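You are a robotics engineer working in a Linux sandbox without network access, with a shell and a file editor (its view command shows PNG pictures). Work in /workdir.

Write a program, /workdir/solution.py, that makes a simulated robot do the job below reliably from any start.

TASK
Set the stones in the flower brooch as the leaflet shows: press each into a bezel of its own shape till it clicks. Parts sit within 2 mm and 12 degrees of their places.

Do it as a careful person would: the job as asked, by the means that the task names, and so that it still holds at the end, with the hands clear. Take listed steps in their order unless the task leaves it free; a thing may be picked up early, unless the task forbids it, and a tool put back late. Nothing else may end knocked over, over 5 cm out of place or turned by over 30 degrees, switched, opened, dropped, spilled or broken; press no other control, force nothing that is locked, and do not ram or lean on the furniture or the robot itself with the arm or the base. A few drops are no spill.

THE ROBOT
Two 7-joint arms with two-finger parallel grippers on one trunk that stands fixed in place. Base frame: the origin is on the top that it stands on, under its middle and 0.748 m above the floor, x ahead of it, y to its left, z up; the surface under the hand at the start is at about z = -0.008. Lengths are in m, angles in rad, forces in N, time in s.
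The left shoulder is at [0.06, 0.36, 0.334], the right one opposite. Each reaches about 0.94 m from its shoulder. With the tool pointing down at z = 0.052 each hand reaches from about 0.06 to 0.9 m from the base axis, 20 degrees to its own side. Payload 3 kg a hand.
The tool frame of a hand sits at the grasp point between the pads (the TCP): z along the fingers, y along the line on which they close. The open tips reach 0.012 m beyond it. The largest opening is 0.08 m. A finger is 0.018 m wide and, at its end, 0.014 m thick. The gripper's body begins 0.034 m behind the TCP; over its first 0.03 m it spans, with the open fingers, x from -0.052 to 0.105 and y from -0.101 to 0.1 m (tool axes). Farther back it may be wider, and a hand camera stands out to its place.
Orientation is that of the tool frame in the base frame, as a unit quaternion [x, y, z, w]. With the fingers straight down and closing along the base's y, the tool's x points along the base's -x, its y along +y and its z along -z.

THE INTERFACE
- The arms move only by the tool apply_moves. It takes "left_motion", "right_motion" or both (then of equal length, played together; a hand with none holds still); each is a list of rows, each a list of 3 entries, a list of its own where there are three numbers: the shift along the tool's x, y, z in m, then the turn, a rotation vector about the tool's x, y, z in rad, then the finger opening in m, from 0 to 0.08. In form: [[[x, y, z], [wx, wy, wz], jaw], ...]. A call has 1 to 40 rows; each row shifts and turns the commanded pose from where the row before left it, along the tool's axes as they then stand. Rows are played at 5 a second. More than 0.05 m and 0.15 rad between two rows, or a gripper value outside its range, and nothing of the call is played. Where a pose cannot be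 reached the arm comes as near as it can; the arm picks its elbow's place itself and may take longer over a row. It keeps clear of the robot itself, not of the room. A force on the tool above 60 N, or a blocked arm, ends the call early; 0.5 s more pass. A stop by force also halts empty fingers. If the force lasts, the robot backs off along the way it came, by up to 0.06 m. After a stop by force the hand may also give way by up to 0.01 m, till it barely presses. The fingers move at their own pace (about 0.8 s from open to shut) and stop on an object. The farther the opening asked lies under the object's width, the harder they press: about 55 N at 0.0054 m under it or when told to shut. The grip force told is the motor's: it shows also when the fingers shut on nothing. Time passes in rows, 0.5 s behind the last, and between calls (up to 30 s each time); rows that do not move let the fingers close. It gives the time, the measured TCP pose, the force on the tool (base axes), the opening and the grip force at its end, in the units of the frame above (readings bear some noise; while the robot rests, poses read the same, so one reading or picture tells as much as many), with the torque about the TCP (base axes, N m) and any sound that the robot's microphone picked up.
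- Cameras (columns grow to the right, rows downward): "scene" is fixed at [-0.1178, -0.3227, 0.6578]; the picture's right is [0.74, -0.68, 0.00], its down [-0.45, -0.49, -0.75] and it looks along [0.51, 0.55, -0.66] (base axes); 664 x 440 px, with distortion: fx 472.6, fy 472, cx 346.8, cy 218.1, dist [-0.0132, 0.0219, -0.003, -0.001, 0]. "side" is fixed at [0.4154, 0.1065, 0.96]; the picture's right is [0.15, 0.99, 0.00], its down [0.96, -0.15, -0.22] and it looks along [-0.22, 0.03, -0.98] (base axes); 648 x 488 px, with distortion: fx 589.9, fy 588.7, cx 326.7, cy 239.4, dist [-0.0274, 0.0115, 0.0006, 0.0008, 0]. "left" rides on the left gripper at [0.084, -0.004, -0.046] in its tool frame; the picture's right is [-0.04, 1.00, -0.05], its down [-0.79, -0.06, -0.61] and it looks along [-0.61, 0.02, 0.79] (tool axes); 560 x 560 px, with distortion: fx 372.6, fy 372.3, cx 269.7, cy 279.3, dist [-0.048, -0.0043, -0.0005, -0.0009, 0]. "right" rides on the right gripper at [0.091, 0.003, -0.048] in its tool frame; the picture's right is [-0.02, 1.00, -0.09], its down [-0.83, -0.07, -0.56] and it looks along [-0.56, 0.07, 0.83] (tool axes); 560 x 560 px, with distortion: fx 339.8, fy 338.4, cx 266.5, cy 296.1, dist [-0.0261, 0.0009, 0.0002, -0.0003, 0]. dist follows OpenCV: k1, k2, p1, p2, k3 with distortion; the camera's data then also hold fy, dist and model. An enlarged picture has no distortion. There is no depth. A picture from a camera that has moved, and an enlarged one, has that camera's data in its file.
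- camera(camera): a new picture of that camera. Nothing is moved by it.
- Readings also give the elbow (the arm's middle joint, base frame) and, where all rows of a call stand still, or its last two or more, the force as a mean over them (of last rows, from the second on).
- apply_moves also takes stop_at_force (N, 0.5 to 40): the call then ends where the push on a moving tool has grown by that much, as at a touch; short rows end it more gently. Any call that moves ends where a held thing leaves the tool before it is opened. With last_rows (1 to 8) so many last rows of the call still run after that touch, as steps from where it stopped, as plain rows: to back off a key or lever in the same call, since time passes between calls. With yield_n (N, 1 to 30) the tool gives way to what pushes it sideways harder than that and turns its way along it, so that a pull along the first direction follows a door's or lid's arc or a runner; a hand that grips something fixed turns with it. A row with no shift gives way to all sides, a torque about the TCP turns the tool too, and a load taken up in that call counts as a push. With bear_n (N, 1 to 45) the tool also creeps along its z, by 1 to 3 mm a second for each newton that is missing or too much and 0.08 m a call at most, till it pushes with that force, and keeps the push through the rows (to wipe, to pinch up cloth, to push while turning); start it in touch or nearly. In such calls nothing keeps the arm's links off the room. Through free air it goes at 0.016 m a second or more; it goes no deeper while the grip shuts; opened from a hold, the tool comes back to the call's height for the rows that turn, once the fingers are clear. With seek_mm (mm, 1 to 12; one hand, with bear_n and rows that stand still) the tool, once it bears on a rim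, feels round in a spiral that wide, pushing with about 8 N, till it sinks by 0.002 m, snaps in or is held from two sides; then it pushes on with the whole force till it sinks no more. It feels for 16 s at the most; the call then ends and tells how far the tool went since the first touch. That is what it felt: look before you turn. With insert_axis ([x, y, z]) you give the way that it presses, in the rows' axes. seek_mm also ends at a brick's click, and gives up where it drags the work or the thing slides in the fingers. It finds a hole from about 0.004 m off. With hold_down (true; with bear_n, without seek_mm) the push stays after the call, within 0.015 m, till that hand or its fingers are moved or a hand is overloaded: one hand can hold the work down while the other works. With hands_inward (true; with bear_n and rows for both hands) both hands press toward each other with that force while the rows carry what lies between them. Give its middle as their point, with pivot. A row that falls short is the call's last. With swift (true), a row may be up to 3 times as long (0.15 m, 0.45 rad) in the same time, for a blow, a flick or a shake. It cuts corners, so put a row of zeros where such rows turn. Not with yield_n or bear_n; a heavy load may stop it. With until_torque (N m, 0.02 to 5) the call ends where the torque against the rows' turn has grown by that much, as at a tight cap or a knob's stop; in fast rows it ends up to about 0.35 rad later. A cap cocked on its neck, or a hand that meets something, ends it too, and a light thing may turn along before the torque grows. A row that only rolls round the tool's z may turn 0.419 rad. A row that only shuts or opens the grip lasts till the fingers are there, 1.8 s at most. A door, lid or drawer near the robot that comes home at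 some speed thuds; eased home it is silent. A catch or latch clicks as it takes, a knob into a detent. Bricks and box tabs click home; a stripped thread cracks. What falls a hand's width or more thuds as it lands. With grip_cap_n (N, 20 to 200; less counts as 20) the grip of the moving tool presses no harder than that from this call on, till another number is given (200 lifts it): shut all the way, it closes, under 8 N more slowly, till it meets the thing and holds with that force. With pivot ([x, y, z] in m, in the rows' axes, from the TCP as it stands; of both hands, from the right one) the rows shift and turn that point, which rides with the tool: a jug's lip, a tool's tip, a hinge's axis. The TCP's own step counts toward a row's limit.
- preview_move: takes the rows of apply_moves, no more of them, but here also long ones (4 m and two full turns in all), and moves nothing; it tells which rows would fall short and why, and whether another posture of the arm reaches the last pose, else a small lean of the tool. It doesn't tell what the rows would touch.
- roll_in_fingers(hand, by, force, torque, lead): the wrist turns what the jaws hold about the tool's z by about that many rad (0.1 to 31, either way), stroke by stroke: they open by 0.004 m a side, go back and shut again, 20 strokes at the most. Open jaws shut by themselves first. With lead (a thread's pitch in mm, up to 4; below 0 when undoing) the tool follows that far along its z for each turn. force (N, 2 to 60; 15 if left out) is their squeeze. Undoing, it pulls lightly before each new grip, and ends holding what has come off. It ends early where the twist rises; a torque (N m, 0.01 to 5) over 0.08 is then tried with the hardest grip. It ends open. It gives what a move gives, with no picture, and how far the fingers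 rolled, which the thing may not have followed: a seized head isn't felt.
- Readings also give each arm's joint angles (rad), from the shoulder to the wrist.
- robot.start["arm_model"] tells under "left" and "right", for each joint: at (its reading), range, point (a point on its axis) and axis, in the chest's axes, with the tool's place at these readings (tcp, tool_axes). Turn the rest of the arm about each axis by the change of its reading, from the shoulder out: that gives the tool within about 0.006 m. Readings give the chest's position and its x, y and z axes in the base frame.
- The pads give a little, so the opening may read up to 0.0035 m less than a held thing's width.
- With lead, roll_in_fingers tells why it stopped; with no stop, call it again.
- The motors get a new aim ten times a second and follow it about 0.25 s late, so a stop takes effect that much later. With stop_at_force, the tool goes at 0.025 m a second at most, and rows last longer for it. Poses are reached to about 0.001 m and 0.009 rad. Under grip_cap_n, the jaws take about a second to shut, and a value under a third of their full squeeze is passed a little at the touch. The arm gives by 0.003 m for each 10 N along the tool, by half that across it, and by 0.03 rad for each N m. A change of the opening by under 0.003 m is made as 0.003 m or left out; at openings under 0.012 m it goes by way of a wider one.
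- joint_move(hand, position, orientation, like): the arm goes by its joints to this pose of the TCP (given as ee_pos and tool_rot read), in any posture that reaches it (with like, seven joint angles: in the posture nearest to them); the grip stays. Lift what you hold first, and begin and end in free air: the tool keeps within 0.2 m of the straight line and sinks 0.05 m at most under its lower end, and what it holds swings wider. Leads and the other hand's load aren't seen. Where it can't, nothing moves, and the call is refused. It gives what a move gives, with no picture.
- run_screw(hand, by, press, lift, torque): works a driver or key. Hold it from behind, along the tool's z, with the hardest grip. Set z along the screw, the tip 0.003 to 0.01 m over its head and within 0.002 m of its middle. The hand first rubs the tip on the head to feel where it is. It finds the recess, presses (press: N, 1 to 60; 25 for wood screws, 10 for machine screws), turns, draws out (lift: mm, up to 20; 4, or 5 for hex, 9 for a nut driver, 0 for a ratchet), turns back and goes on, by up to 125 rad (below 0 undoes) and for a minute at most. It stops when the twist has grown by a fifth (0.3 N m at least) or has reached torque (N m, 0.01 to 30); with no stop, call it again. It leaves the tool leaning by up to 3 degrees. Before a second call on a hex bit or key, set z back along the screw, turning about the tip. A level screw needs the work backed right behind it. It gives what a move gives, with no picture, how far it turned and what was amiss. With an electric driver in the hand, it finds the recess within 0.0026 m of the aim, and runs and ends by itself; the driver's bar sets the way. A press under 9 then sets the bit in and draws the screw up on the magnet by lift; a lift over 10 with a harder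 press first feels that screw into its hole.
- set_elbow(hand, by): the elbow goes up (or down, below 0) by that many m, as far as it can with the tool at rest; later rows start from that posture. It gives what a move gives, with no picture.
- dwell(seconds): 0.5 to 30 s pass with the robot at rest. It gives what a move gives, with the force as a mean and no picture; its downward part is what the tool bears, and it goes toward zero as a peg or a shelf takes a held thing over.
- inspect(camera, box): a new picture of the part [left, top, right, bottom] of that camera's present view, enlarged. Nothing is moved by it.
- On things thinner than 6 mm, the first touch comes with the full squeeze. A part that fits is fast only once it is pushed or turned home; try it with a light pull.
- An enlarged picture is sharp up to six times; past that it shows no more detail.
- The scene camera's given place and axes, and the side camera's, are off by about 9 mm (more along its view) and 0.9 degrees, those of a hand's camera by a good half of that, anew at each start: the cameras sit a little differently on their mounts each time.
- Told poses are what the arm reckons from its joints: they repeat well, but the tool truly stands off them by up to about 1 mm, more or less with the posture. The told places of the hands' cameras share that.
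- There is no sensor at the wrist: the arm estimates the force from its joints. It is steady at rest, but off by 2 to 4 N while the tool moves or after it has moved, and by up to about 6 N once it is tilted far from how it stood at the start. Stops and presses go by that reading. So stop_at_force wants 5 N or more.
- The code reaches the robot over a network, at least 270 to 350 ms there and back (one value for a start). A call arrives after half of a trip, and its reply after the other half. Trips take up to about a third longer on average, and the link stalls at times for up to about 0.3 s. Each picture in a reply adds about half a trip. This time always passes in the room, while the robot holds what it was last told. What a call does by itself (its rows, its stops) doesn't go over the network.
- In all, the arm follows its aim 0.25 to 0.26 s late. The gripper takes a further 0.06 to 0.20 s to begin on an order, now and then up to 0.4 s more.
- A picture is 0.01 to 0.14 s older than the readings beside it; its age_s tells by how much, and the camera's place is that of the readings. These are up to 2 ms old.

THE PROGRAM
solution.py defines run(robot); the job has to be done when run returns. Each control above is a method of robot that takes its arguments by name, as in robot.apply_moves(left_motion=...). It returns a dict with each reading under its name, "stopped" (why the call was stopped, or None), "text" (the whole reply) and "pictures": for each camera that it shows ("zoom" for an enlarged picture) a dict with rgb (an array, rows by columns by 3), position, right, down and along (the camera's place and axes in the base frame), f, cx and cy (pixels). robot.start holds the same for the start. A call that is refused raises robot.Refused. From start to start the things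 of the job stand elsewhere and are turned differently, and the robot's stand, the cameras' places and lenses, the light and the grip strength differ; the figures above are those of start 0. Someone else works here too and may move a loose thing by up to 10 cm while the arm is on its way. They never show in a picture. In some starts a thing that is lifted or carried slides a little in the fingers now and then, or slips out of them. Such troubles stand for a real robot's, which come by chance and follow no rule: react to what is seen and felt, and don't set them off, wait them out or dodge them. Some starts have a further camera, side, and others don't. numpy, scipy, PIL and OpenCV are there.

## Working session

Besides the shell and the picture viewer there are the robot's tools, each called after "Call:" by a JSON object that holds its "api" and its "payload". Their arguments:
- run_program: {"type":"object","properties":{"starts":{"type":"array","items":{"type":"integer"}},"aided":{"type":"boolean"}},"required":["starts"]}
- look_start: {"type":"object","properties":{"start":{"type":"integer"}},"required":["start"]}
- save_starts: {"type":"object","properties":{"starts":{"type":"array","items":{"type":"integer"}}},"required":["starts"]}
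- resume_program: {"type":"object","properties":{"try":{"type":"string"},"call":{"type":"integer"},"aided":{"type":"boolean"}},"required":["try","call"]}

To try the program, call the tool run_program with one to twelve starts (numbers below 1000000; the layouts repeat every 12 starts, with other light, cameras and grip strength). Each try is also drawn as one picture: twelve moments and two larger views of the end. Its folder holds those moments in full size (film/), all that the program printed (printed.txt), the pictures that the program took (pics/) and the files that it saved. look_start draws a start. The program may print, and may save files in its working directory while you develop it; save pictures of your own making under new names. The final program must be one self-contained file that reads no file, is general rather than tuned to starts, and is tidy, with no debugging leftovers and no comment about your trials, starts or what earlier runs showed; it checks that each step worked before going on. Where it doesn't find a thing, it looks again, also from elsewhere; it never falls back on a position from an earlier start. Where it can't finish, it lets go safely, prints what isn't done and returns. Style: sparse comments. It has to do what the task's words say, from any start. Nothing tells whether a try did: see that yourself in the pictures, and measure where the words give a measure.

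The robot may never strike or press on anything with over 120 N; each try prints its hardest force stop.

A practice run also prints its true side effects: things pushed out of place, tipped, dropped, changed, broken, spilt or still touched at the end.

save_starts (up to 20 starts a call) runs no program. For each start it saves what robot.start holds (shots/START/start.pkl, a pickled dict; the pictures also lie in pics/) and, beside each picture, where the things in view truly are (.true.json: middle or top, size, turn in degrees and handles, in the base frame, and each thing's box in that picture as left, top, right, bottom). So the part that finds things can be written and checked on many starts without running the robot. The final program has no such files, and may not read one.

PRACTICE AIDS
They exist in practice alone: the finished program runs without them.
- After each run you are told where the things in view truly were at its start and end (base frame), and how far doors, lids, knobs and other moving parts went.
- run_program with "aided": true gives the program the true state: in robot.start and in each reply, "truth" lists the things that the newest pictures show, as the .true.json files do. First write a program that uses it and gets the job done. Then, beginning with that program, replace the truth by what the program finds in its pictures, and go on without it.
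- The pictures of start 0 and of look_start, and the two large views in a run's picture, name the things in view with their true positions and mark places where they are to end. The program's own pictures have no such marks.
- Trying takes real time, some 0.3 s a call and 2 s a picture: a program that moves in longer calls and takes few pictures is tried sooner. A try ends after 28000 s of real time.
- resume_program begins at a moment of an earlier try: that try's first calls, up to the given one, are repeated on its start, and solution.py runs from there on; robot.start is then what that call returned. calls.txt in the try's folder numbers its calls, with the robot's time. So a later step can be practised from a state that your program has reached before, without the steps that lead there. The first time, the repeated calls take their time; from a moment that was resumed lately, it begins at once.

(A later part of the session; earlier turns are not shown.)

```bash
cd /workdir && cut -c1-190 runs/013_start3/log.txt | head -110; du -sh runs/013_start3
```

```text
   10 mount [-7.77 -1.28 -8.95] [ 6.27  8.2  -5.05] [0. 0. 0.] s1.0000 share0.86 [0.0501, 0.0501, 0.0199]
   17 mount [-0.73 -5.25  9.  ] [ -8.18 -13.92  -3.57] [0. 0. 0.] s1.0000 share0.80 [0.0501, 0.0501, 0.0199]
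   22 mount [-0.7  -5.25  9.  ] [ -8.19 -14.15  -3.43] [288.95  79.26  20.2 ] s1.0464 share0.88 [0.0501, 0.0501, 0.0199]
   31 leaflets 523 [array([478.,  93.,  -4., 479.]), array([ 512., -311.,   -6.,  383.])]
   42 mount [-0.64 -5.35  9.05] [ -9.28 -14.63  -3.15] [289.46  79.04  23.49] s1.0401 share0.93 [0.0501, 0.0501, 0.0199]
   42 leaflets 521 [array([478.,  86.,  -4., 448.]), array([ 510., -311.,   -6.,  383.])]
   50   block v13 [-0.27 -0.06  0.27 -0.13 -0.14 -0.35] 1.0
   50   block v13 [-0.24 -0.04  0.09 -0.97  0.76 -0.45] 0.78
   50   rec v[23] pearl [ 198.6 -106.5   17.3] yaw-91 tilt98 q0.53 / leaf t102 0.48 petal t97 0.43 
   50   rec v[24] leaf [231.  271.2  15.8] yaw-95 tilt102 q0.51 / bud t90 0.50 petal t89 0.45 
   50   rec v[25] pearl [ 411.  -174.3    4.9] yaw1 tilt95 q0.48 / bud t93 0.47 petal t82 0.47 
   50   rec v[26] leaf [342.1 -91.4  14.3] yaw109 tilt0 q1.00 / leaf t180 1.00 bud t0 0.54 | TRUE green leaf stone [342. -92.  15.] 109.0 0
   50   rec v[27] petal [152.9 269.6   6.5] yaw88 tilt90 q0.54 / pearl t96 0.39 pearl t121 0.37 
   50   rec v[28] bud [ 155.2 -263.5    6.5] yaw90 tilt90 q0.40 / petal t86 0.39 pearl t93 0.37 
   50   rec v[29] petal [423.8 251.   16.9] yaw85 tilt97 q0.60 / leaf t79 0.60 leaf t99 0.59 
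   50   rec v[30] leaf [565.2 420.4   1.7] yaw148 tilt0 q0.47 / petal t0 0.47 petal t0 0.42 
   50   rec v[31] pearl [199.4 140.    2.8] yaw-1 tilt0 q0.95 / pearl t145 0.82 pearl t179 0.82 | TRUE brooch pearl [200. 139.   4.] -48.0 0
   50   rec v[32] leaf [ 85.5 146.8   1.7] yaw139 tilt0 q0.88 / leaf t180 0.89 petal t91 0.54 | TRUE green leaf stone [ 86. 146.   2.] 140.0 0
   50   rec v[33] petal [424.7 218.4   1.8] yaw-21 tilt0 q0.74 / petal t180 0.72 pearl t0 0.61 | TRUE blue petal stone [423. 212.  15.] -19.0 0
   50   rec v[34] petal [ 389.1 -120.8   16. ] yaw80 tilt101 q0.64 / leaf t103 0.61 bud t99 0.57 
   50   rec v[35] bud [436.5  57.    1.8] yaw-0 tilt0 q0.96 / bud t180 0.97 bud t86 0.52 | TRUE pink bud stone [437.  57.   2.] -27.0 0
   50   rec v[36] petal [153.1 432.7   6.5] yaw-90 tilt89 q0.42 / leaf t90 0.40 bud t89 0.38 
   50   rec v[37] petal [115.9  99.1   1.7] yaw146 tilt0 q0.92 / petal t180 0.89 pearl t92 0.52 | TRUE blue petal stone [115.  99.   2.] 146.0 0
   50   rec v[38] bud [397.4 229.9  14.3] yaw18 tilt0 q1.00 / bud t180 1.00 bud t86 0.79 | TRUE pink bud stone [397. 229.  15.] 141.0 0
   50   rec v[39] petal [422.1 213.   14.3] yaw-20 tilt0 q0.93 / petal t180 0.94 petal t93 0.59 | TRUE blue petal stone [423. 212.  15.] -19.0 0
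   50   rec v[40] petal [205.4 219.7   2.9] yaw-53 tilt180 q0.90 / petal t0 0.85 pearl t96 0.55 | TRUE blue petal stone [206. 219.   2.] -53.0 0
   50   rec v[41] petal [206.7 -52.7  14.3] yaw-48 tilt1 q1.00 / petal t180 1.00 bud t1 0.56 | TRUE blue petal stone [208. -54.  15.] -48.0 0
   50   rec v[42] petal [ 530.8 -148.4    4.4] yaw-18 tilt99 q0.50 / pearl t118 0.38 leaf t93 0.36 
   50   rec v[43] petal [498.  296.7   1.7] yaw52 tilt0 q0.39 / leaf t91 0.38 petal t88 0.38 
   50   rec v[44] petal [296.  -74.5  15.4] yaw-162 tilt180 q0.97 / petal t1 0.92 pearl t173 0.57 | TRUE blue petal stone [295. -75.  15.] -161.0 0
   50 SURVEY 1 [('pearl', 0.53), ('leaf', 0.51), ('pearl', 0.48), ('leaf', 1.0), ('petal', 0.54), ('petal', 0.6), ('pearl', 0.95), ('leaf', 0.88), ('petal', 0.64), ('bud', 0.96), ('petal', 0
   89   rec v[45, 46] pearl [199.2 139.4   3.3] yaw-3 tilt0 q1.00 / pearl t121 0.46 pearl t91 0.45 | TRUE brooch pearl [200. 139.   4.] -48.0 0
   89 EXAMINED pearl [199.2 139.4   3.3] yaw-3 tilt0 q1.00
   89 GRASP ('right', '[199.2 139.4  13.3] yaw-3 lean-0 roll-0', 'w15.6', True, 'c0.0') cpu0.4
   97   fit pick v47 pearl [199.  139.3   3.2] yaw-3 tilt0 q1.00 d(tool) [ 0.2 -0.   0.1] | TRUE brooch pearl [200. 139.   4.] -48.0 0
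  103 PICKED w 0.0134 q [ 1.48  0.4  -0.16  2.32  0.14  0.43  1.25]
  108   fit line_up v49 pearl [292.2 103.9  44.3] yaw-5 tilt2 q0.86 d(tool) [-0.3 -0.   0. ] | TRUE brooch pearl [293. 104.  45.] -50.0 0
  108   block v48 [ 0.31  0.18  0.48 -0.   -0.13  0.58] 1.0
  108   block v48 [0.34 0.17 0.5  0.06 0.03 0.86] 0.73
  114   ! right stopped in row 10 (right hand): the force on the tool changed by as much as was asked; the commanded pose now lies on the row's line, as far along as the tool got None [] F [
  115 PUSH False end-T [-0.8 -0.   9.6] F [-1.2  0.1 -0.7] q [ 1.25  0.45 -0.13  2.31  0.15  0.39  1.09]
  116   fit line_up v51 pearl [291.4 103.8  45. ] yaw-6 tilt1 q0.96 d(tool) [-0.1  0.  -0. ] | TRUE brooch pearl [292. 104.  46.] -50.0 0
  116   block v50 [-0.02 -0.27  0.3  -0.22 -0.3  -0.38] 1.0
  116   block v50 [-0.51 -0.06  0.05  1.36 -3.3  -2.13] 0.71
  122   ! right stopped in row 9 (right hand): the force on the tool changed by as much as was asked; the commanded pose now lies on the row's line, as far along as the tool got None [] F [ 
  125   ! right stopped in row 12 (right hand): the force on the tool changed by as much as was asked; the commanded pose now lies on the row's line, as far along as the tool got None [] F [
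  126 PUSH False end-T [-0.2 -0.1  9.5] F [ 0.   1.2 -1.3] q [ 1.25  0.45 -0.13  2.31  0.15  0.39  1.09]
  128   fit line_up v53 pearl [292.1 104.3  44.5] yaw-6 tilt1 q0.90 d(tool) [-0.2  0.   0. ] | TRUE brooch pearl [293. 104.  45.] -50.0 0
  128   block v52 [ 0.43 -0.24  0.25 -0.18 -0.29  1.83] 1.0
  128   block v52 [ 0.19 -0.12  0.06  1.6  -1.58  0.4 ] 0.5
  134   ! right stopped in row 12 (right hand): the force on the tool changed by as much as was asked; the commanded pose now lies on the row's line, as far along as the tool got None [] F [
  139   ! right stopped in row 15 (right hand): the force on the tool changed by as much as was asked; the commanded pose now lies on the row's line, as far along as the tool got snap [] F [
  139 PUSH True end-T [-0.6  0.3  1. ] F [-0.7  0.7  0.1] q [ 1.25  0.47 -0.12  2.3   0.15  0.37  1.09]
  149   rec v[54, 55] petal [206.5 -53.1  14.8] yaw-49 tilt0 q0.96 / petal t180 0.84 petal t94 0.47 | TRUE blue petal stone [208. -54.  15.] -48.0 0
  149 EXAMINED petal [206.5 -53.1  14.8] yaw-49 tilt0 q0.96
  149 GRASP ('right', '[204.2 -50.4  25.8] yaw131 lean-0 roll0', 'w14.7', True, 'c0.0') cpu0.3
  158   fit pick v56 petal [207.3 -53.4  14.5] yaw-48 tilt1 q0.89 d(tool) [ 0.7 -0.4  0.2] | TRUE blue petal stone [208. -54.  15.] -48.0 0
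  164 PICKED w 0.0134 q [ 1.02  0.08  0.1   2.89 -0.03  0.18 -1.14]
  168   fit line_up v58 petal [266.5 115.1  42.1] yaw-23 tilt0 q0.88 d(tool) [-0.5 -0.1  1.4] | TRUE blue petal stone [268. 115.  43.] -23.0 0
  168   block v57 [ 0.34  0.47  0.31 -0.29 -0.23  0.91] 1.0
  168   block v57 [ 0.06  0.2   0.24  0.58 -0.91  2.15] 0.77
  175   ! right stopped in row 12 (right hand): the force on the tool changed by as much as was asked; the commanded pose now lies on the row's line, as far along as the tool got None [] F [
  179   ! right stopped in row 14 (right hand): the force on the tool changed by as much as was asked; the commanded pose now lies on the row's line, as far along as the tool got snap [] F [
  179 PUSH True end-T [-0.3  0.4  0.3] F [-0.5  1.7  0.1] q [ 1.02  0.47  0.13  2.31 -0.15  0.37 -1.46]
  189   rec v[59, 60] petal [296.4 -75.3  14.8] yaw-161 tilt0 q0.94 / petal t180 0.84 petal t91 0.49 | TRUE blue petal stone [295. -75.  15.] -161.0 0
  189 EXAMINED petal [296.4 -75.3  14.8] yaw-161 tilt0 q0.94
  189 GRASP ('right', '[299.7 -74.1  25.9] yaw19 lean-0 roll-0', 'w14.7', True, 'c0.0') cpu0.3
  198   fit pick v61 petal [295.6 -75.1  14.6] yaw-161 tilt1 q0.89 d(tool) [0.7 0.4 0.2] | TRUE blue petal stone [295. -75.  15.] -161.0 0
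  205 PICKED w 0.0134 q [ 0.75  0.14  0.1   2.8  -0.08  0.21  0.6 ]
  208   fit line_up v63 petal [319.7 110.4  42.9] yaw-167 tilt0 q0.88 d(tool) [-0.7 -0.   1. ] | TRUE blue petal stone [319. 110.  44.] -167.0 0
  208   block v62 [ 0.38 -0.86  0.51  0.27 -0.15 -2.85] 0.99
  208   block v62 [ 0.23 -0.85  0.55 -0.52 -1.81 -1.26] 0.47
  215   ! right stopped in row 12 (right hand): the force on the tool changed by as much as was asked; the commanded pose now lies on the row's line, as far along as the tool got None [] F [
  219   ! right stopped in row 14 (right hand): the force on the tool changed by as much as was asked; the commanded pose now lies on the row's line, as far along as the tool got snap [] F [
  219 PUSH True end-T [0.2 1.  0.3] F [-0.4  0.   0.4] q [ 0.96  0.51  0.09  2.23 -0.13  0.41  0.93]
  229   rec v[64, 65] petal [421.6 212.6  14.8] yaw-19 tilt0 q0.92 / petal t180 0.90 petal t81 0.48 | TRUE blue petal stone [423. 212.  15.] -19.0 0
  229 EXAMINED petal [421.6 212.6  14.8] yaw-19 tilt0 q0.92
  229 GRASP ('right', '[418.3 213.7  25.9] yaw-19 lean-0 roll-0', 'w14.7', True, 'c0.0') cpu0.2
  238   fit pick v66 petal [421.2 212.9  14.8] yaw-19 tilt0 q0.92 d(tool) [0.5 0.2 0. ] | TRUE blue petal stone [423. 212.  15.] -19.0 0
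  245 PICKED w 0.0134 q [ 0.99  0.74  0.02  1.69 -0.03  0.72  1.35]
  249   fit line_up v68 petal [273.8  84.2  44.6] yaw48 tilt0 q0.84 d(tool) [-0.8  0.  -0.6] | TRUE blue petal stone [276.  86.  45.] 48.0 0
  249   block v67 [-0.35  0.75  0.33  0.37 -0.06  0.92] 1.0
  249   block v67 [-0.31  0.8   0.26  1.42  0.66  0.72] 0.56
  256   ! right stopped in row 11 (right hand): the force on the tool changed by as much as was asked; the commanded pose now lies on the row's line, as far along as the tool got None [] F [
  257 PUSH False end-T [ 0.2 -0.   9.7] F [ 0.7 -0.4 -1.6] q [ 1.06  0.39  0.06  2.42 -0.07  0.33  0.34]
  258   fit line_up v70 petal [273.8  84.   44.1] yaw48 tilt1 q0.85 d(tool) [-0.8  0.  -0.6] | TRUE blue petal stone [276.  85.  44.] 48.0 0
  258   block v69 [-0.07 -0.06  0.39  0.36  0.04 -0.03] 1.0
  258   block v69 [ 0.01  0.01  0.3   1.43  1.56 -0.03] 0.54
  265   ! right stopped in row 10 (right hand): the force on the tool changed by as much as was asked; the commanded pose now lies on the row's line, as far along as the tool got None [] F [
  268   ! right stopped in row 14 (right hand): the force on the tool changed by as much as was asked; the commanded pose now lies on the row's line, as far along as the tool got snap [] F [
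  268 PUSH True end-T [0.3 0.4 0.8] F [-1.8 -0.4  1.7] q [ 1.06  0.42  0.06  2.41 -0.08  0.32  0.34]
  277   route right 3 0.1
  283   rec v[71, 72] petal [116.4  98.4   2.2] yaw146 tilt0 q0.91 / petal t180 0.88 bud t0 0.38 | TRUE blue petal stone [115.  99.   2.] 146.0 0
  283 EXAMINED petal [116.4  98.4   2.2] yaw146 tilt0 q0.91
  283 GRASP ('right', '[115.4  99.   13.3] yaw-124 lean-0 roll-0', 'w23.1', False, 'c0.3') cpu0.6
  292   fit pick v73 petal [116.6  99.1   2.3] yaw147 tilt0 q0.79 d(tool) [ 0.7 -0.3 -0.1] | TRUE blue petal stone [115.  99.   2.] 146.0 0
  298 PICKED w 0.0213 q [ 0.61  0.43  0.73  2.47 -0.69  0.44 -2.18]
  298 SETDOWN [260.3 -53.8  25.8] yaw180 lean2 roll0 petal [259.9 -55.1  14.8] yaw90 tilt2 q0.00
  317   rec v[74, 75] petal [257.7 -55.4  15. ] yaw90 tilt0 q0.98 / petal t180 0.89 pearl t0 0.44 | TRUE blue petal stone [258. -53.  15.] 90.0 0
  317 EXAMINED petal [257.7 -55.4  15. ] yaw90 tilt0 q0.98
  317 GRASP ('right', '[257.7 -58.9  26.1] yaw90 lean-0 roll-0', 'w14.7', True, 'c0.0') cpu0.3
  326   fit pick v76 petal [257.8 -55.9  14.9] yaw90 tilt0 q0.90 d(tool) [ 0.5 -0.   0.1] | TRUE blue petal stone [258. -53.  15.] 90.0 0
  332 PICKED w 0.0134 q [ 0.77  0.12  0.19  2.83 -0.12  0.19 -0.5 ]
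  335   fit line_up v78 petal [305.9  80.4  44.4] yaw121 tilt0 q0.74 d(tool) [-0.1  0.1 -0.3] | TRUE blue petal stone [305.  82.  44.] 121.0 0
  335   block v77 [ 0.12  0.13  0.38 -0.26 -0.33 -1.27] 1.0
  335   block v77 [ 0.21  0.05  0.22 -2.21  1.69 -1.69] 0.63
  342   ! right stopped in row 11 (right hand): the force on the tool changed by as much as was asked; the commanded pose now lies on the row's line, as far along as the tool got None [] F [
  343 PUSH False end-T [-0.7 -0.3  9.4] F [-1.  -0.7 -2.2] q [ 0.86  0.42  0.17  2.37 -0.19  0.36 -0.92]
  344   fit line_up v80 petal [305.7  79.8  43.9] yaw121 tilt1 q0.78 d(tool) [-0.1  0.  -0.3] | TRUE blue petal stone [305.  82.  44.] 121.0 0
  344   block v79 [-0.16  0.07  0.37 -0.32 -0.21  0.38] 1.0
77M	runs/013_start3
```

```bash
cd /workdir && wc -l src/*.py dev/debug.py && cat build.sh && cat src/10_core.py src/20_shapes.py src/30_view.py
```

```text
   91 src/10_core.py
   69 src/20_shapes.py
  159 src/30_view.py
  108 src/40_stones.py
  132 src/45_scene.py
   95 src/50_kin.py
  114 src/55_room.py
  246 src/60_arm.py
   69 src/65_grasp.py
  389 src/70_job.py
   62 dev/debug.py
 1534 total
cd /workdir; if [ "$1" = final ]; then cat src/*.py > solution.py; else cat src/*.py dev/debug.py $1 > solution.py; fi; python -c "import runpy;runpy.run_path('/workdir/solution.py')"; wc -l solution.py
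from collections import namedtuple
from functools import cached_property
from itertools import product

import cv2
import numpy as np
from scipy.spatial.distance import cdist
from scipy.spatial.transform import Rotation as Rot

MM = 1e-3
UP = np.array([0.0, 0.0, 1.0])


# ---------------------------------------------------------------- frames

def unit(v):
    v = np.asarray(v, float)
    return v / (np.linalg.norm(v, axis=-1, keepdims=True) + 1e-12)


def dot(a, b):
    return (a * b).sum(-1)


def wrap(a, period=2 * np.pi):
    return (a + period / 2) % period - period / 2


def frame(p=(0, 0, 0), w=(0, 0, 0)):
    T = np.eye(4)
    T[:3, :3] = cv2.Rodrigues(np.array(w, float))[0]
    T[:3, 3] = p
    return T


def flat(x, y, z, yaw=0.0):
    return frame((x, y, z), (0, 0, yaw))


def inv(T):
    S = np.eye(4)
    S[:3, :3] = T[:3, :3].T
    S[:3, 3] = -T[:3, 3] @ T[:3, :3]
    return S


def carry(T, P):
    return np.asarray(P, float) @ T[:3, :3].T + T[:3, 3]


def shifted(T, d):
    S = T.copy()
    S[:3, 3] += d
    return S


def rotvec(T):
    return Rot.from_matrix(T[:3, :3]).as_rotvec()


def yaw_of(T):
    return np.arctan2(T[1, 0], T[0, 0])


def at_height(xy, z):
    return np.column_stack([xy, np.full(len(xy), z)])


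def along_edges(A, B, step, trim=0.0):
    """Points spread along the segments A-B, and the segments' directions at them."""
    A, B = np.asarray(A, float), np.asarray(B, float)
    n = np.maximum(1, np.round(np.linalg.norm(B - A, axis=1) / step)).astype(int)
    i = np.repeat(np.arange(len(A)), n)
    t = trim + (1 - 2 * trim) * np.concatenate([(np.arange(k) + 0.5) / k for k in n])
    return A[i] + (B - A)[i] * t[:, None], unit(B - A)[i]


def along_loop(P, step, trim=0.0):
    return along_edges(P, np.roll(P, -1, 0), step, trim)


def rectangle(length, width):
    return np.array([[1, 1], [-1, 1], [-1, -1], [1, -1]]) * [length / 2, width / 2]


def crossing(p, u, q, v):
    """Where the rays from p along u and from q along v come nearest, and by how much they miss."""
    n = np.cross(u, v)
    t = dot(np.cross(q - p, v), n) / (dot(n, n) + 1e-12)
    miss = dot(q - p, unit(n))
    return p + t[..., None] * u + miss[..., None] / 2 * unit(n), np.abs(miss)


# ---------------------------------------------------------------- the kit's shapes (at scale 1)

def mirrored(half):
    half = np.array(half, float) * MM
    return np.vstack([half, (half[1:-1] * [1, -1])[::-1]])


def ngon(n, radius):
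    a = np.arange(n) * 2 * np.pi / n
    return radius * np.column_stack([np.cos(a), np.sin(a)])


def outward(outline):
    return unit(np.roll(outline, -1, 0) - outline)[:, ::-1] * [1, -1]


def grown(outline, by):
    n = outward(outline)
    m = np.roll(n, 1, 0)
    return outline + by * (n + m) / (1 + (n * m).sum(1))[:, None]


OUTLINE = {
    "pearl": ngon(32, 7.5 * MM),
    "petal": mirrored([(11.12, 0), (4.6, 4.6), (-2.36, 7.09), (-6.84, 6.88), (-9.95, 4.44), (-11.12, 0)]),
    "leaf": mirrored([(12.5, 0), (7.97, 4.02), (2.79, 6.11), (-2.79, 6.11), (-7.97, 4.02), (-12.5, 0)]),
    "bud": ngon(12, 6.5 * MM),
}


def solid(kind):
    o = OUTLINE[kind]
    rings = [(grown(o, -0.5 * MM), 0), (o, 0.55)]
    if kind == "pearl":
        rings += [(o * np.cos(a), 6.75 + 6.25 * np.sin(a)) for a in np.linspace(0, 1.4, 8)]
    else:
        c = o.mean(0)
        rings += [(o, 7.35), (c + 0.795 * ((o + np.roll(o, -1, 0)) / 2 - c), 9.3), (c + 0.53 * (o - c), 10.3)]
    return np.vstack([at_height(ring, z * MM) for ring, z in rings])


SOLID = {kind: solid(kind) for kind in OUTLINE}
MIDDLE = {"pearl": (0, 0, 5.6 * MM), "petal": (-1.2 * MM, 0, 4.6 * MM), "leaf": (0, 0, 4.6 * MM), "bud": (0, 0, 4.6 * MM)}


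def resting(kind, tilt, side=0):
    """Pose, over the spot under its middle, of a stone that is tipped by tilt toward its direction side (degrees)."""
    T = frame(w=(0, np.radians(tilt), 0)) @ flat(0, 0, 0, -np.radians(side))
    return shifted(T, -np.append(carry(T, MIDDLE[kind])[:2], carry(T, SOLID[kind])[:, 2].min()))


RESTS = {kind: [resting(kind, *way) for way in [(0,), (180,), *ways]] for kind, ways in {
    "pearl": [(95,), (120,), (145,), (166,)],
    "petal": [(90, 70), (90, -70), (90, 93), (90, -93)],
    "leaf": [(90, 90)],
    "bud": [(90, 15)]}.items()}
SYMMETRY = {"pearl": 24, "petal": 1, "leaf": 2, "bud": 12}

# In the leaflet's order: kind, x, y and turn, in the frame of the top of the block that carries the brooch.
BEZELS = ([("pearl", -24 * MM, 0, 0)]
          + [("petal", (-24 - 25.1 * np.cos(a)) * MM, -25.1 * np.sin(a) * MM, a) for a in np.radians([0, 72, 144, 216, 288])]
          + [("leaf", 31 * MM, side * 17.5 * MM, side * np.radians(50)) for side in (1, -1)]
          + [("bud", 56 * MM, side * 13 * MM, 0) for side in (1, -1)])
FLOOR, RIM = 2.0 * MM, 4.5 * MM
BLOCK, BOARD = rectangle(0.16, 0.1), rectangle(0.39, 0.2) + (0, 0.02)
MAT_DEPTH, TABLE_DEPTH = 13.5 * MM, 25.5 * MM
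BROOCH = mirrored([(65, 0), (62, 20), (38, 30), (-35, 38), (-62, 6), (-63, 0)])


# ---------------------------------------------------------------- pictures and edges

def blur(img, sigma):
    return cv2.GaussianBlur(img, (0, 0), sigma)


def disc(radius):
    return cv2.getStructuringElement(cv2.MORPH_ELLIPSE, (2 * int(radius) + 1,) * 2)


class View:
    """An enlarged (distortion-free) picture, with the pose of the tool that carried the camera."""

    def __init__(self, pic, tool, mount, jaw=0.08):
        self.rgb = np.ascontiguousarray(pic["rgb"])
        self.img = blur(self.rgb.astype(np.float32), 0.7)
        self.f = np.array([pic["f"], pic.get("fy", pic["f"])])
        self.c = np.array([pic["cx"], pic["cy"]])
        self.size = np.array(self.rgb.shape[1::-1])
        self.tool, self.jaw = tool, jaw
        self.cam = tool @ mount
        self.clear = np.ones(self.rgb.shape[:2], np.uint8)

    @property
    def eye(self):
        return self.cam[:3, 3]

    def pixels(self, Q):
        return Q[..., :2] / np.maximum(Q[..., 2:], 5e-3) * self.f + self.c

    def project(self, P):
        return self.pixels(carry(inv(self.cam), P))

    def rays(self, uv):
        return unit((np.asarray(uv, float) - self.c) / self.f @ self.cam[:3, :2].T + self.cam[:3, 2])

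    def on_plane(self, uv, z):
        d = self.rays(uv)
        return self.eye + d * (z - self.eye[2]) / np.minimum(d[..., 2:], -0.02)

    def px_per_m(self, P):
        return self.f[0] / ((P - self.eye) @ self.cam[:3, 2])

    def sees(self, uv, margin=3):
        ok = np.all((uv > margin) & (uv < self.size - 1 - margin), -1)
        ij = np.clip(np.round(uv), 0, self.size - 1).astype(int)
        return ok & (self.clear[ij[..., 1], ij[..., 0]] > 0)

    def paint(self, mask, P, value):
        cv2.fillConvexPoly(mask, cv2.convexHull(np.clip(self.project(P), -2e4, 2e4).round().astype(np.int32)), value)

    def hide(self, P):
        self.paint(self.clear, P, 0)

    def sample(self, uv, img=None):
        uv = uv.astype(np.float32)
        return cv2.remap(self.img if img is None else img, uv[..., 0], uv[..., 1], cv2.INTER_LINEAR,
                         borderMode=cv2.BORDER_REPLICATE)

    @cached_property
    def grain(self):
        step = cv2.Sobel(self.img - blur(self.img, 2.5), -1, 1, 0)[::3, ::3] / 4
        return float(np.median(np.linalg.norm(step, axis=2))) + 0.2

    @cached_property
    def field(self):
        """Direction of sharp edges, as its second and fourth harmonics; about zero on smooth or grainy ground."""
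        fine = self.img - blur(self.img, 2.5)
        g = (cv2.Sobel(fine, -1, 1, 0) + 1j * cv2.Sobel(fine, -1, 0, 1)) / 4
        z = (g * g).sum(2)
        size = np.abs(z) + 1e-6
        z = z / size
        weight = size / (size + (3 * self.grain) ** 2) * self.clear
        return (np.dstack([z.real, z.imag, (z * z).real, (z * z).imag]) * weight[..., None]).astype(np.float32)

    def edges(self, T, P, D):
        """Pixels and picture normals of edge points P with directions D, on a model at T in the camera."""
        uv = self.pixels(carry(T, P))
        return uv, unit(self.pixels(carry(T, P + 1e-4 * D)) - uv)[:, ::-1] * [1, -1]

    def snap(self, uv, normal, reach):
        """Offset to the best sharp edge along each normal, and its strength against the grain."""
        k = np.arange(-reach - 4, reach + 5)
        line = uv[:, None] + k[None, :, None] * normal[:, None]
        side = normal[:, None, ::-1] * [1, -1]
        profile = sum(self.sample(line + s * side) for s in (-2, -1, 0, 1, 2)) / 5
        step = (profile[:, 2:] - profile[:, :-2]) / self.grain
        size = np.linalg.norm(step, axis=2)
        a, b, c = size[:, 2:-4], size[:, 3:-3], size[:, 4:-2]
        sharp = np.clip(b - ((step[:, :-6] + step[:, 6:]) * unit(step[:, 3:-3])).sum(2) / 2, 0, b) * (b >= a) * (b > c)
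        j = (sharp ** 2 / (sharp ** 2 + 9) * np.exp(-0.6 * (k[4:-4] / reach) ** 2)).argmax(1)
        i = np.arange(len(uv))
        a, b, c = a[i, j], b[i, j], c[i, j]
        return j - reach + np.clip(0.5 * (c - a) / (2 * b - a - c + 1e-6), -0.5, 0.5), sharp[i, j]


class Matcher:
    """Slides outlines over a coarse copy of a view's edge field."""

    def __init__(self, view, cell, radius):
        self.cell = max(1, int(round(cell)))
        self.r = int(np.ceil(radius / self.cell))
        coarse = blur(view.field, 0.7 * self.cell)[::self.cell, ::self.cell] * self.cell
        self.last = np.array(coarse.shape[1::-1]) + 2 * self.r - 1
        padded = np.pad(coarse, ((2 * self.r,) * 2, (2 * self.r,) * 2, (0, 0)))
        self.windows = np.lib.stride_tricks.sliding_window_view(padded, (2 * self.r + 1,) * 2, (0, 1))

    def best(self, uv, normal):
        ij = np.clip(np.round(uv / self.cell).astype(int) + self.r, 0, self.last)
        z = (normal[:, 0] + 1j * normal[:, 1]) ** 2
        code = np.column_stack([z.real, z.imag, (z * z).real, (z * z).imag]).astype(np.float32)
        score = np.tensordot(code, self.windows[ij[:, 1], ij[:, 0]], 2) / len(uv)
        row, col = np.unravel_index(score.argmax(), score.shape)
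        return float(score[row, col]), (np.array([col, row]) - self.r) * self.cell


def fit_edges(views, outline, place, sigma, reaches, start=None):
    """Fits parameters (with prior spread sigma about zero) so that model edges lie on picture edges.

    place(x, view) gives the model's pose in the camera, outline(pose, view) its edge points and directions.
    A reach of over 20 px slides the whole outline. Also returns the share of the edge that was found in place."""
    sigma = np.asarray(sigma, float)
    x = np.zeros(len(sigma)) if start is None else np.array(start, float)

    def observe(reach):
        found, visible = [], 0
        for view in views:
            T = place(x, view)
            P, D = outline(T, view)
            uv, normal = view.edges(T, P, D)
            seen = view.sees(uv)
            visible += max(seen.sum(), 0.3 * len(uv))
            if seen.any():
                P, uv, normal = P[seen], uv[seen], normal[seen]
                if reach > 20:
                    found.append((view, P, uv + Matcher(view, 1.5 + reach / 40, reach).best(uv, normal)[1], normal))
                else:
                    offset, strength = view.snap(uv, normal, reach)
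                    ok = strength > 1.5
                    found.append((view, P[ok], (uv + offset[:, None] * normal)[ok], normal[ok]))
        return found, visible

    def misfit(y, found):
        return np.concatenate([[]] + [((v.pixels(carry(place(y, v), P)) - uv) * n).sum(1) for v, P, uv, n in found])

    for reach in reaches:
        found, _ = observe(max(2, int(round(reach))))
        width = max(0.5, min(reach, 20) / 4)
        r = misfit(x, found)
        J = np.column_stack([(misfit(x + d, found) - r) * 1e3 for d in np.diag(sigma) * 1e-3])
        move = np.zeros(len(x))
        for _ in range(6):
            weight = 0.25 / (width ** 2 + (reach <= 20) * (r + J @ move) ** 2)
            move = -np.linalg.solve(J.T * weight @ J + np.eye(len(x)), J.T @ (weight * r) + x / sigma)
        x = x + move * sigma
    found, visible = observe(2)
    return x, float((np.abs(misfit(x, found)) < 0.8).sum() / max(visible, 1))
```

```bash
cd /workdir && cat src/40_stones.py src/45_scene.py
```

```text
# ---------------------------------------------------------------- seeing stones

class Stone:
    def __init__(self, kind, pose, scale):
        self.kind, self.pose, self.scale = kind, pose, scale
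        self.quality, self.tries = 0.0, 0

    @cached_property
    def middle(self):
        return carry(self.pose, np.multiply(MIDDLE[self.kind], self.scale))

    @cached_property
    def corners(self):
        return carry(self.pose, SOLID[self.kind] * self.scale)

    @cached_property
    def footprint(self):
        return prism(np.eye(4), grown(hull_of(self.corners), 1.5 * MM), self.corners[:, 2].max())

    @property
    def bottom(self):
        return self.corners[:, 2].min()

    @property
    def tilt(self):
        return np.arccos(np.clip(self.pose[2, 2], -1, 1))

    def within(self, T):
        return Stone(self.kind, T @ self.pose, self.scale)

    def moved(self, shift, turn=(0, 0, 0)):
        return self.within(frame(self.middle + shift, turn) @ frame(-self.middle))

    def silhouette(self, T, view, step=0.6 * MM):
        P = SOLID[self.kind] * self.scale
        hull = cv2.convexHull(view.pixels(carry(T, P)).astype(np.float32), returnPoints=False)[:, 0]
        A, B = P[hull], P[np.roll(hull, -1)]
        if self.kind == "pearl" and unit(T[:3, 3]) @ T[:3, 2] > 0.25:
            base = np.arange(len(OUTLINE["pearl"]))
            inner = base[~np.isin(base, hull) & ~np.isin(base + len(base), hull)]
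            A, B = np.vstack([A, P[inner]]), np.vstack([B, P[(inner + 1) % len(base)]])
        return along_edges(A, B, step)

    def match(self, views, matchers):
        """How well the silhouette fits nearby, and where the stone's middle is then."""
        middle, scores, rays = self.middle, [], []
        for view, matcher in zip(views, matchers):
            T = inv(view.cam) @ shifted(self.pose, middle - self.middle)
            score, shift = matcher.best(*view.edges(T, *self.silhouette(T, view, MM)))
            middle = view.on_plane(view.project(middle) + shift, middle[2])
            scores.append(score)
            rays += [view.eye, unit(middle - view.eye)]
        return np.mean(scores), crossing(*rays)[0] if len(views) == 2 else middle

    def fitted(self, views, sigma, reach, axes=np.eye(3)):
        """The stone moved so that its silhouette lies on the views' edges; sigma is its freedom along and about axes."""
        def at(x):
            return self.moved(axes @ x[:3], axes @ x[3:6])

        def place(x, view):
            return inv(view.cam) @ shifted(at(x).pose, x[6:] * (views.index(view) - (len(views) - 1) / 2))

        reach *= views[0].px_per_m(self.middle)
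        reaches = ([reach] if reach > 20 else []) + list(np.geomspace(np.clip(reach, 3, 9), 2, 4))
        x, share = fit_edges(views, self.silhouette, place, list(sigma) + [0.5 * MM] * 3, reaches)
        stone = at(x)
        stone.quality, stone.tries = share, self.tries
        return stone


def recognise(views, spot, radius, scale, rests=RESTS):
    """Stones that could be lying within radius of the ground point spot, the likeliest first."""
    matchers = [Matcher(view, 0.4 * MM * view.px_per_m(spot), r * view.px_per_m(spot)) for view, r in zip(views, (radius, 8 * MM))]
    guesses = []
    for kind in rests:
        for rest in rests[kind]:
            span = 2 * np.pi / (SYMMETRY[kind] if abs(rest[2, 2]) > 0.999 else 1)
            stones = [Stone(kind, flat(*spot, yaw) @ shifted(rest, rest[:3, 3] * (scale - 1)), scale)
                      for yaw in np.arange(0, span - 0.01, np.radians(15 if kind == "pearl" else 7.5))]
            scores, middles = zip(*(stone.match(views, matchers) for stone in stones))
            for i in np.flatnonzero(scores >= np.maximum(np.roll(scores, 1), np.roll(scores, -1))):
                guesses.append((scores[i] * (1.15 if rest[2, 2] > 0.999 else 1), stones[i], middles[i]))
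    found = []
    for _, stone, middle in sorted(guesses, key=lambda guess: -guess[0]):
        if len(found) < 16 and sum(other.kind == stone.kind for other in found) < 7:
            rise = MM if len(views) == 2 else 0.3 * MM
            lean = 0.015 if abs(stone.pose[2, 2]) > 0.999 else 0.08
            found.append(stone.moved(middle - stone.middle).fitted(views, [MM, MM, rise, lean, lean, 0.1], 0.6 * MM))
    return sorted(found, key=lambda stone: -stone.quality - 0.04 * (stone.tilt < 0.1))


def specks(view, z):
    """Stone-sized spots that differ from the ground round them, in colour or by a rim: (strength, pixel)."""
    cell = MM * view.px_per_m(view.on_plane(view.size / 2, z))
    shrink = 1 / max(1.0, cell)
    mm = cell * shrink
    small = cv2.resize(view.img, None, fx=shrink, fy=shrink, interpolation=cv2.INTER_AREA)
    tone = np.log(small + 20) @ np.array([[1, -1, 0], [0.5, 0.5, -1], [0.1, 0.1, 0.1]], np.float32).T
    tone = np.clip((tone - (tone.max((0, 1)) + tone.min((0, 1))) / 2) * 250 + 128, 0, 255)
    odd = np.linalg.norm(blur(tone - cv2.medianBlur(tone.round().astype(np.uint8), 2 * int(15 * mm) + 1), mm), axis=2)
    rim = cv2.resize(np.linalg.norm(blur(view.field[..., :2], 1), axis=2), small.shape[1::-1], interpolation=cv2.INTER_AREA)
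    signal = blur(np.log1p(odd / 4) + 2 * rim, 4.5 * mm)
    xx, yy, xy = (cv2.Sobel(signal, -1, *order) * 5 * mm * mm for order in ((2, 0), (0, 2), (1, 1)))
    peak = -(xx + yy) / 2 - np.hypot((xx - yy) / 2, xy)
    rows, cols = np.nonzero((peak == cv2.dilate(peak, disc(6 * mm))) & (peak > 0.04))
    return [(peak[r, c], (np.array([c, r]) + 0.5) / shrink - 0.5) for r, c in zip(rows, cols)]


# ---------------------------------------------------------------- seeing the fingers, the block and the leaflets

PAD_EDGES = np.array([[(8.37, 9.81, -5.29), (8.85, 9.49, 8.49)], [(-8.69, 0.29, -5.41), (-8.86, 7.8, -5.52)],
                      [(8.5, 8.16, -5.83), (-8.5, 7.97, -6.03)], [(6.67, 1.06, 11.35), (7.51, 9.46, 10.89)],
                      [(-8.64, 0.06, -5.29), (-8.49, -0.07, 0.0)]]) * MM
MOUNT_SPREAD = [4 * MM, 4 * MM, 6 * MM, 0.006, 0.006, 0.006]


def pad_edges(T, view):
    E = PAD_EDGES + (0, view.jaw / 2, 0)
    E = np.vstack([E, E * (1, -1, 1)])
    return along_edges(E[:, 0], E[:, 1], 0.5 * MM, 0.05)


def bezel_frame(i, scale):
    _, x, y, yaw = BEZELS[i]
    return flat(x * scale, y * scale, FLOOR * scale, yaw)


def rim_edges(bezels):
    loops = [carry(bezel_frame(i, 1), at_height(grown(OUTLINE[BEZELS[i][0]], by * MM), RIM - FLOOR))
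             for i in bezels for by in (0.97, 1.85)]
    return [np.vstack(part) for part in zip(*(along_loop(loop, 1.5 * MM) for loop in loops))]


BLOCK_EDGES = along_loop(at_height(BLOCK, 0), 2 * MM, 0.02)


def scaled(T, scale):
    return T @ np.diag([scale, scale, scale, 1])


def spot_block(view, z):
    """Pose and scale of a light rectangle of the block's size on dark ground, or None."""
    red = view.img[..., 0]
    px = view.f[0] / (view.eye[2] - z)
    best, found = 0.25, None
    for level in np.geomspace(*np.percentile(red, [2, 90]) + 5, 12):
        mask = cv2.morphologyEx((red > level).astype(np.uint8), cv2.MORPH_OPEN, disc(max(1, 0.002 * px)))
        for contour in cv2.findContours(mask, cv2.RETR_LIST, cv2.CHAIN_APPROX_NONE)[0]:
            if not 0.004 < cv2.contourArea(contour) / px ** 2 < 0.04:
                continue
            inside = cv2.morphologyEx(cv2.drawContours(0 * mask, [contour], 0, 1, -1), cv2.MORPH_OPEN, disc(0.012 * px))
            ring = cv2.dilate(inside, disc(0.018 * px)) > inside
            for outline in cv2.findContours(inside, cv2.RETR_EXTERNAL, cv2.CHAIN_APPROX_NONE)[0]:
                xy = view.on_plane(outline[:, 0], z)[:, :2].astype(np.float32)
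                centre, (a, b), angle = cv2.minAreaRect(xy)
                scale = np.sqrt(a * b / 0.016)
                if abs(scale - 1) > 0.2 or abs(max(a, b) / min(a, b) - 1.6) > 0.2:
                    continue
                score = (cv2.contourArea(xy) / (a * b)) ** 6 * (1 - np.median(red[ring]) / np.median(red[inside > 0]))
                if score > best:
                    best, found = score, (flat(*centre, z, np.radians(angle + 90 * (a < b))), scale)
    return found


def facing(view, block, scale):
    """The block's frame with x toward the buds, told by the bezels' rims."""
    matcher = Matcher(view, 1, 3 * MM * view.px_per_m(block[:3, 3]))
    rims = rim_edges(range(len(BEZELS)))
    return max((block, block @ flat(0, 0, 0, np.pi)),
               key=lambda T: matcher.best(*view.edges(scaled(inv(view.cam) @ T, scale), *rims))[0])


def fit_mount(finger_views, block_views, told, block=np.eye(4), scale=1.0, start=None):
    """Finds how the camera sits on the hand, together with the block's pose and scale."""
    def unpack(x):
        return told @ frame(x[:3], x[3:6]), block @ flat(*x[6:10]), scale + x[10]

    def place(x, view):
        mount, T, s = unpack(x)
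        if view in finger_views:
            return inv(mount)
        return scaled(inv(shifted(view.tool, x[11:].reshape(-1, 3)[block_views.index(view)]) @ mount) @ T, s)

    sigma = MOUNT_SPREAD + [0.02, 0.02, 0.02, 0.1, 0.1] + [0.4 * MM] * 3 * len(block_views)
    x = np.zeros(len(sigma))
    if start is not None:
        x[:6] = np.append((inv(told) @ start)[:3, 3], rotvec(inv(told) @ start))
    x, share = fit_edges(finger_views + block_views, lambda T, view: pad_edges(T, view) if view in finger_views else BLOCK_EDGES,
                         place, sigma, [100, 40, 22, 12, 8, 5, 3, 2, 2], x)
    return *unpack(x), share


def stereo_points(a, b):
    """Points in the room, triangulated from the features that two views share."""
    sift = cv2.SIFT_create(contrastThreshold=0.02)
    (ka, da), (kb, db) = (sift.detectAndCompute(cv2.cvtColor(v.rgb, cv2.COLOR_RGB2GRAY), v.clear) for v in (a, b))
    if min(len(ka), len(kb)) < 2:
        return np.zeros((0, 3))
    uv = np.reshape([(ka[m.queryIdx].pt, kb[m.trainIdx].pt) for m, n in cv2.BFMatcher().knnMatch(da, db, k=2)
                     if m.distance < 0.8 * n.distance], (-1, 2, 2))
    P, miss = crossing(a.eye, a.rays(uv[:, 0]), b.eye, b.rays(uv[:, 1]))
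    return P[miss < 2.5 * MM]


LEAFLET_SLOPE, LEAFLET_HEIGHT = np.tan(np.radians(28)), 0.285


def find_leaflets(P, table):
    """Frames (on the foot line, x to the back) and widths of the leaning sheets among the points P."""
    P = P[(P[:, 2] > table + 0.03) & (P[:, 2] < table + LEAFLET_HEIGHT) & (P[:, 0] > 0.25)] - table * UP
    sheets = []
    while len(P) > 10 and len(sheets) < 3:
        yaws = np.radians(np.arange(-45, 45, 0.5))
        depth = P @ np.array([np.cos(yaws), np.sin(yaws), np.full(len(yaws), -LEAFLET_SLOPE)])
        votes = np.array([np.convolve(np.histogram(d, 1000, (0, 1))[0], np.hanning(13), "same") for d in depth.T])
        k, foot = np.unravel_index(votes.argmax(), votes.shape)
        off = np.abs(depth[:, k] - (foot + 0.5) * MM)
        along = P @ (-np.sin(yaws[k]), np.cos(yaws[k]), 0)
        run = np.sort(along[off < 5 * MM])
        run = max(np.split(run, np.flatnonzero(np.diff(run) > 0.07) + 1), key=len)
        if len(run) < 10:
            break
        sheets.append((flat(0, 0, table, yaws[k]) @ flat((foot + 0.5) * MM, (run[0] + run[-1]) / 2, 0), np.ptp(run) + 0.05))
        P = P[(off > 0.02) | (along < run[0] - 0.02) | (along > run[-1] + 0.02)]
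    return sheets


def blue_ground(view, mat, z):
    """Points of the largest patch that is clearly bluer than the black mat (of which mat holds points)."""
    tone = np.log(view.img + 10)
    blue = blur(tone[..., 2] - tone[..., 0], 1)
    mask = blue > np.median(view.sample(view.project(mat)[None], blue)) + 0.17
    px = view.f[0] / (view.eye[2] - z)
    mask = cv2.morphologyEx(mask.astype(np.uint8) & view.clear, cv2.MORPH_CLOSE, disc(0.009 * px))
    count, labels = cv2.connectedComponents(mask)
    cores = np.bincount(labels[cv2.erode(mask, disc(0.03 * px), borderValue=0) > 0], minlength=1)
    rows, cols = np.nonzero((labels == cores.argmax()) & (mask > 0))
    return view.on_plane(np.column_stack([cols, rows]), z)[:, :2]
```

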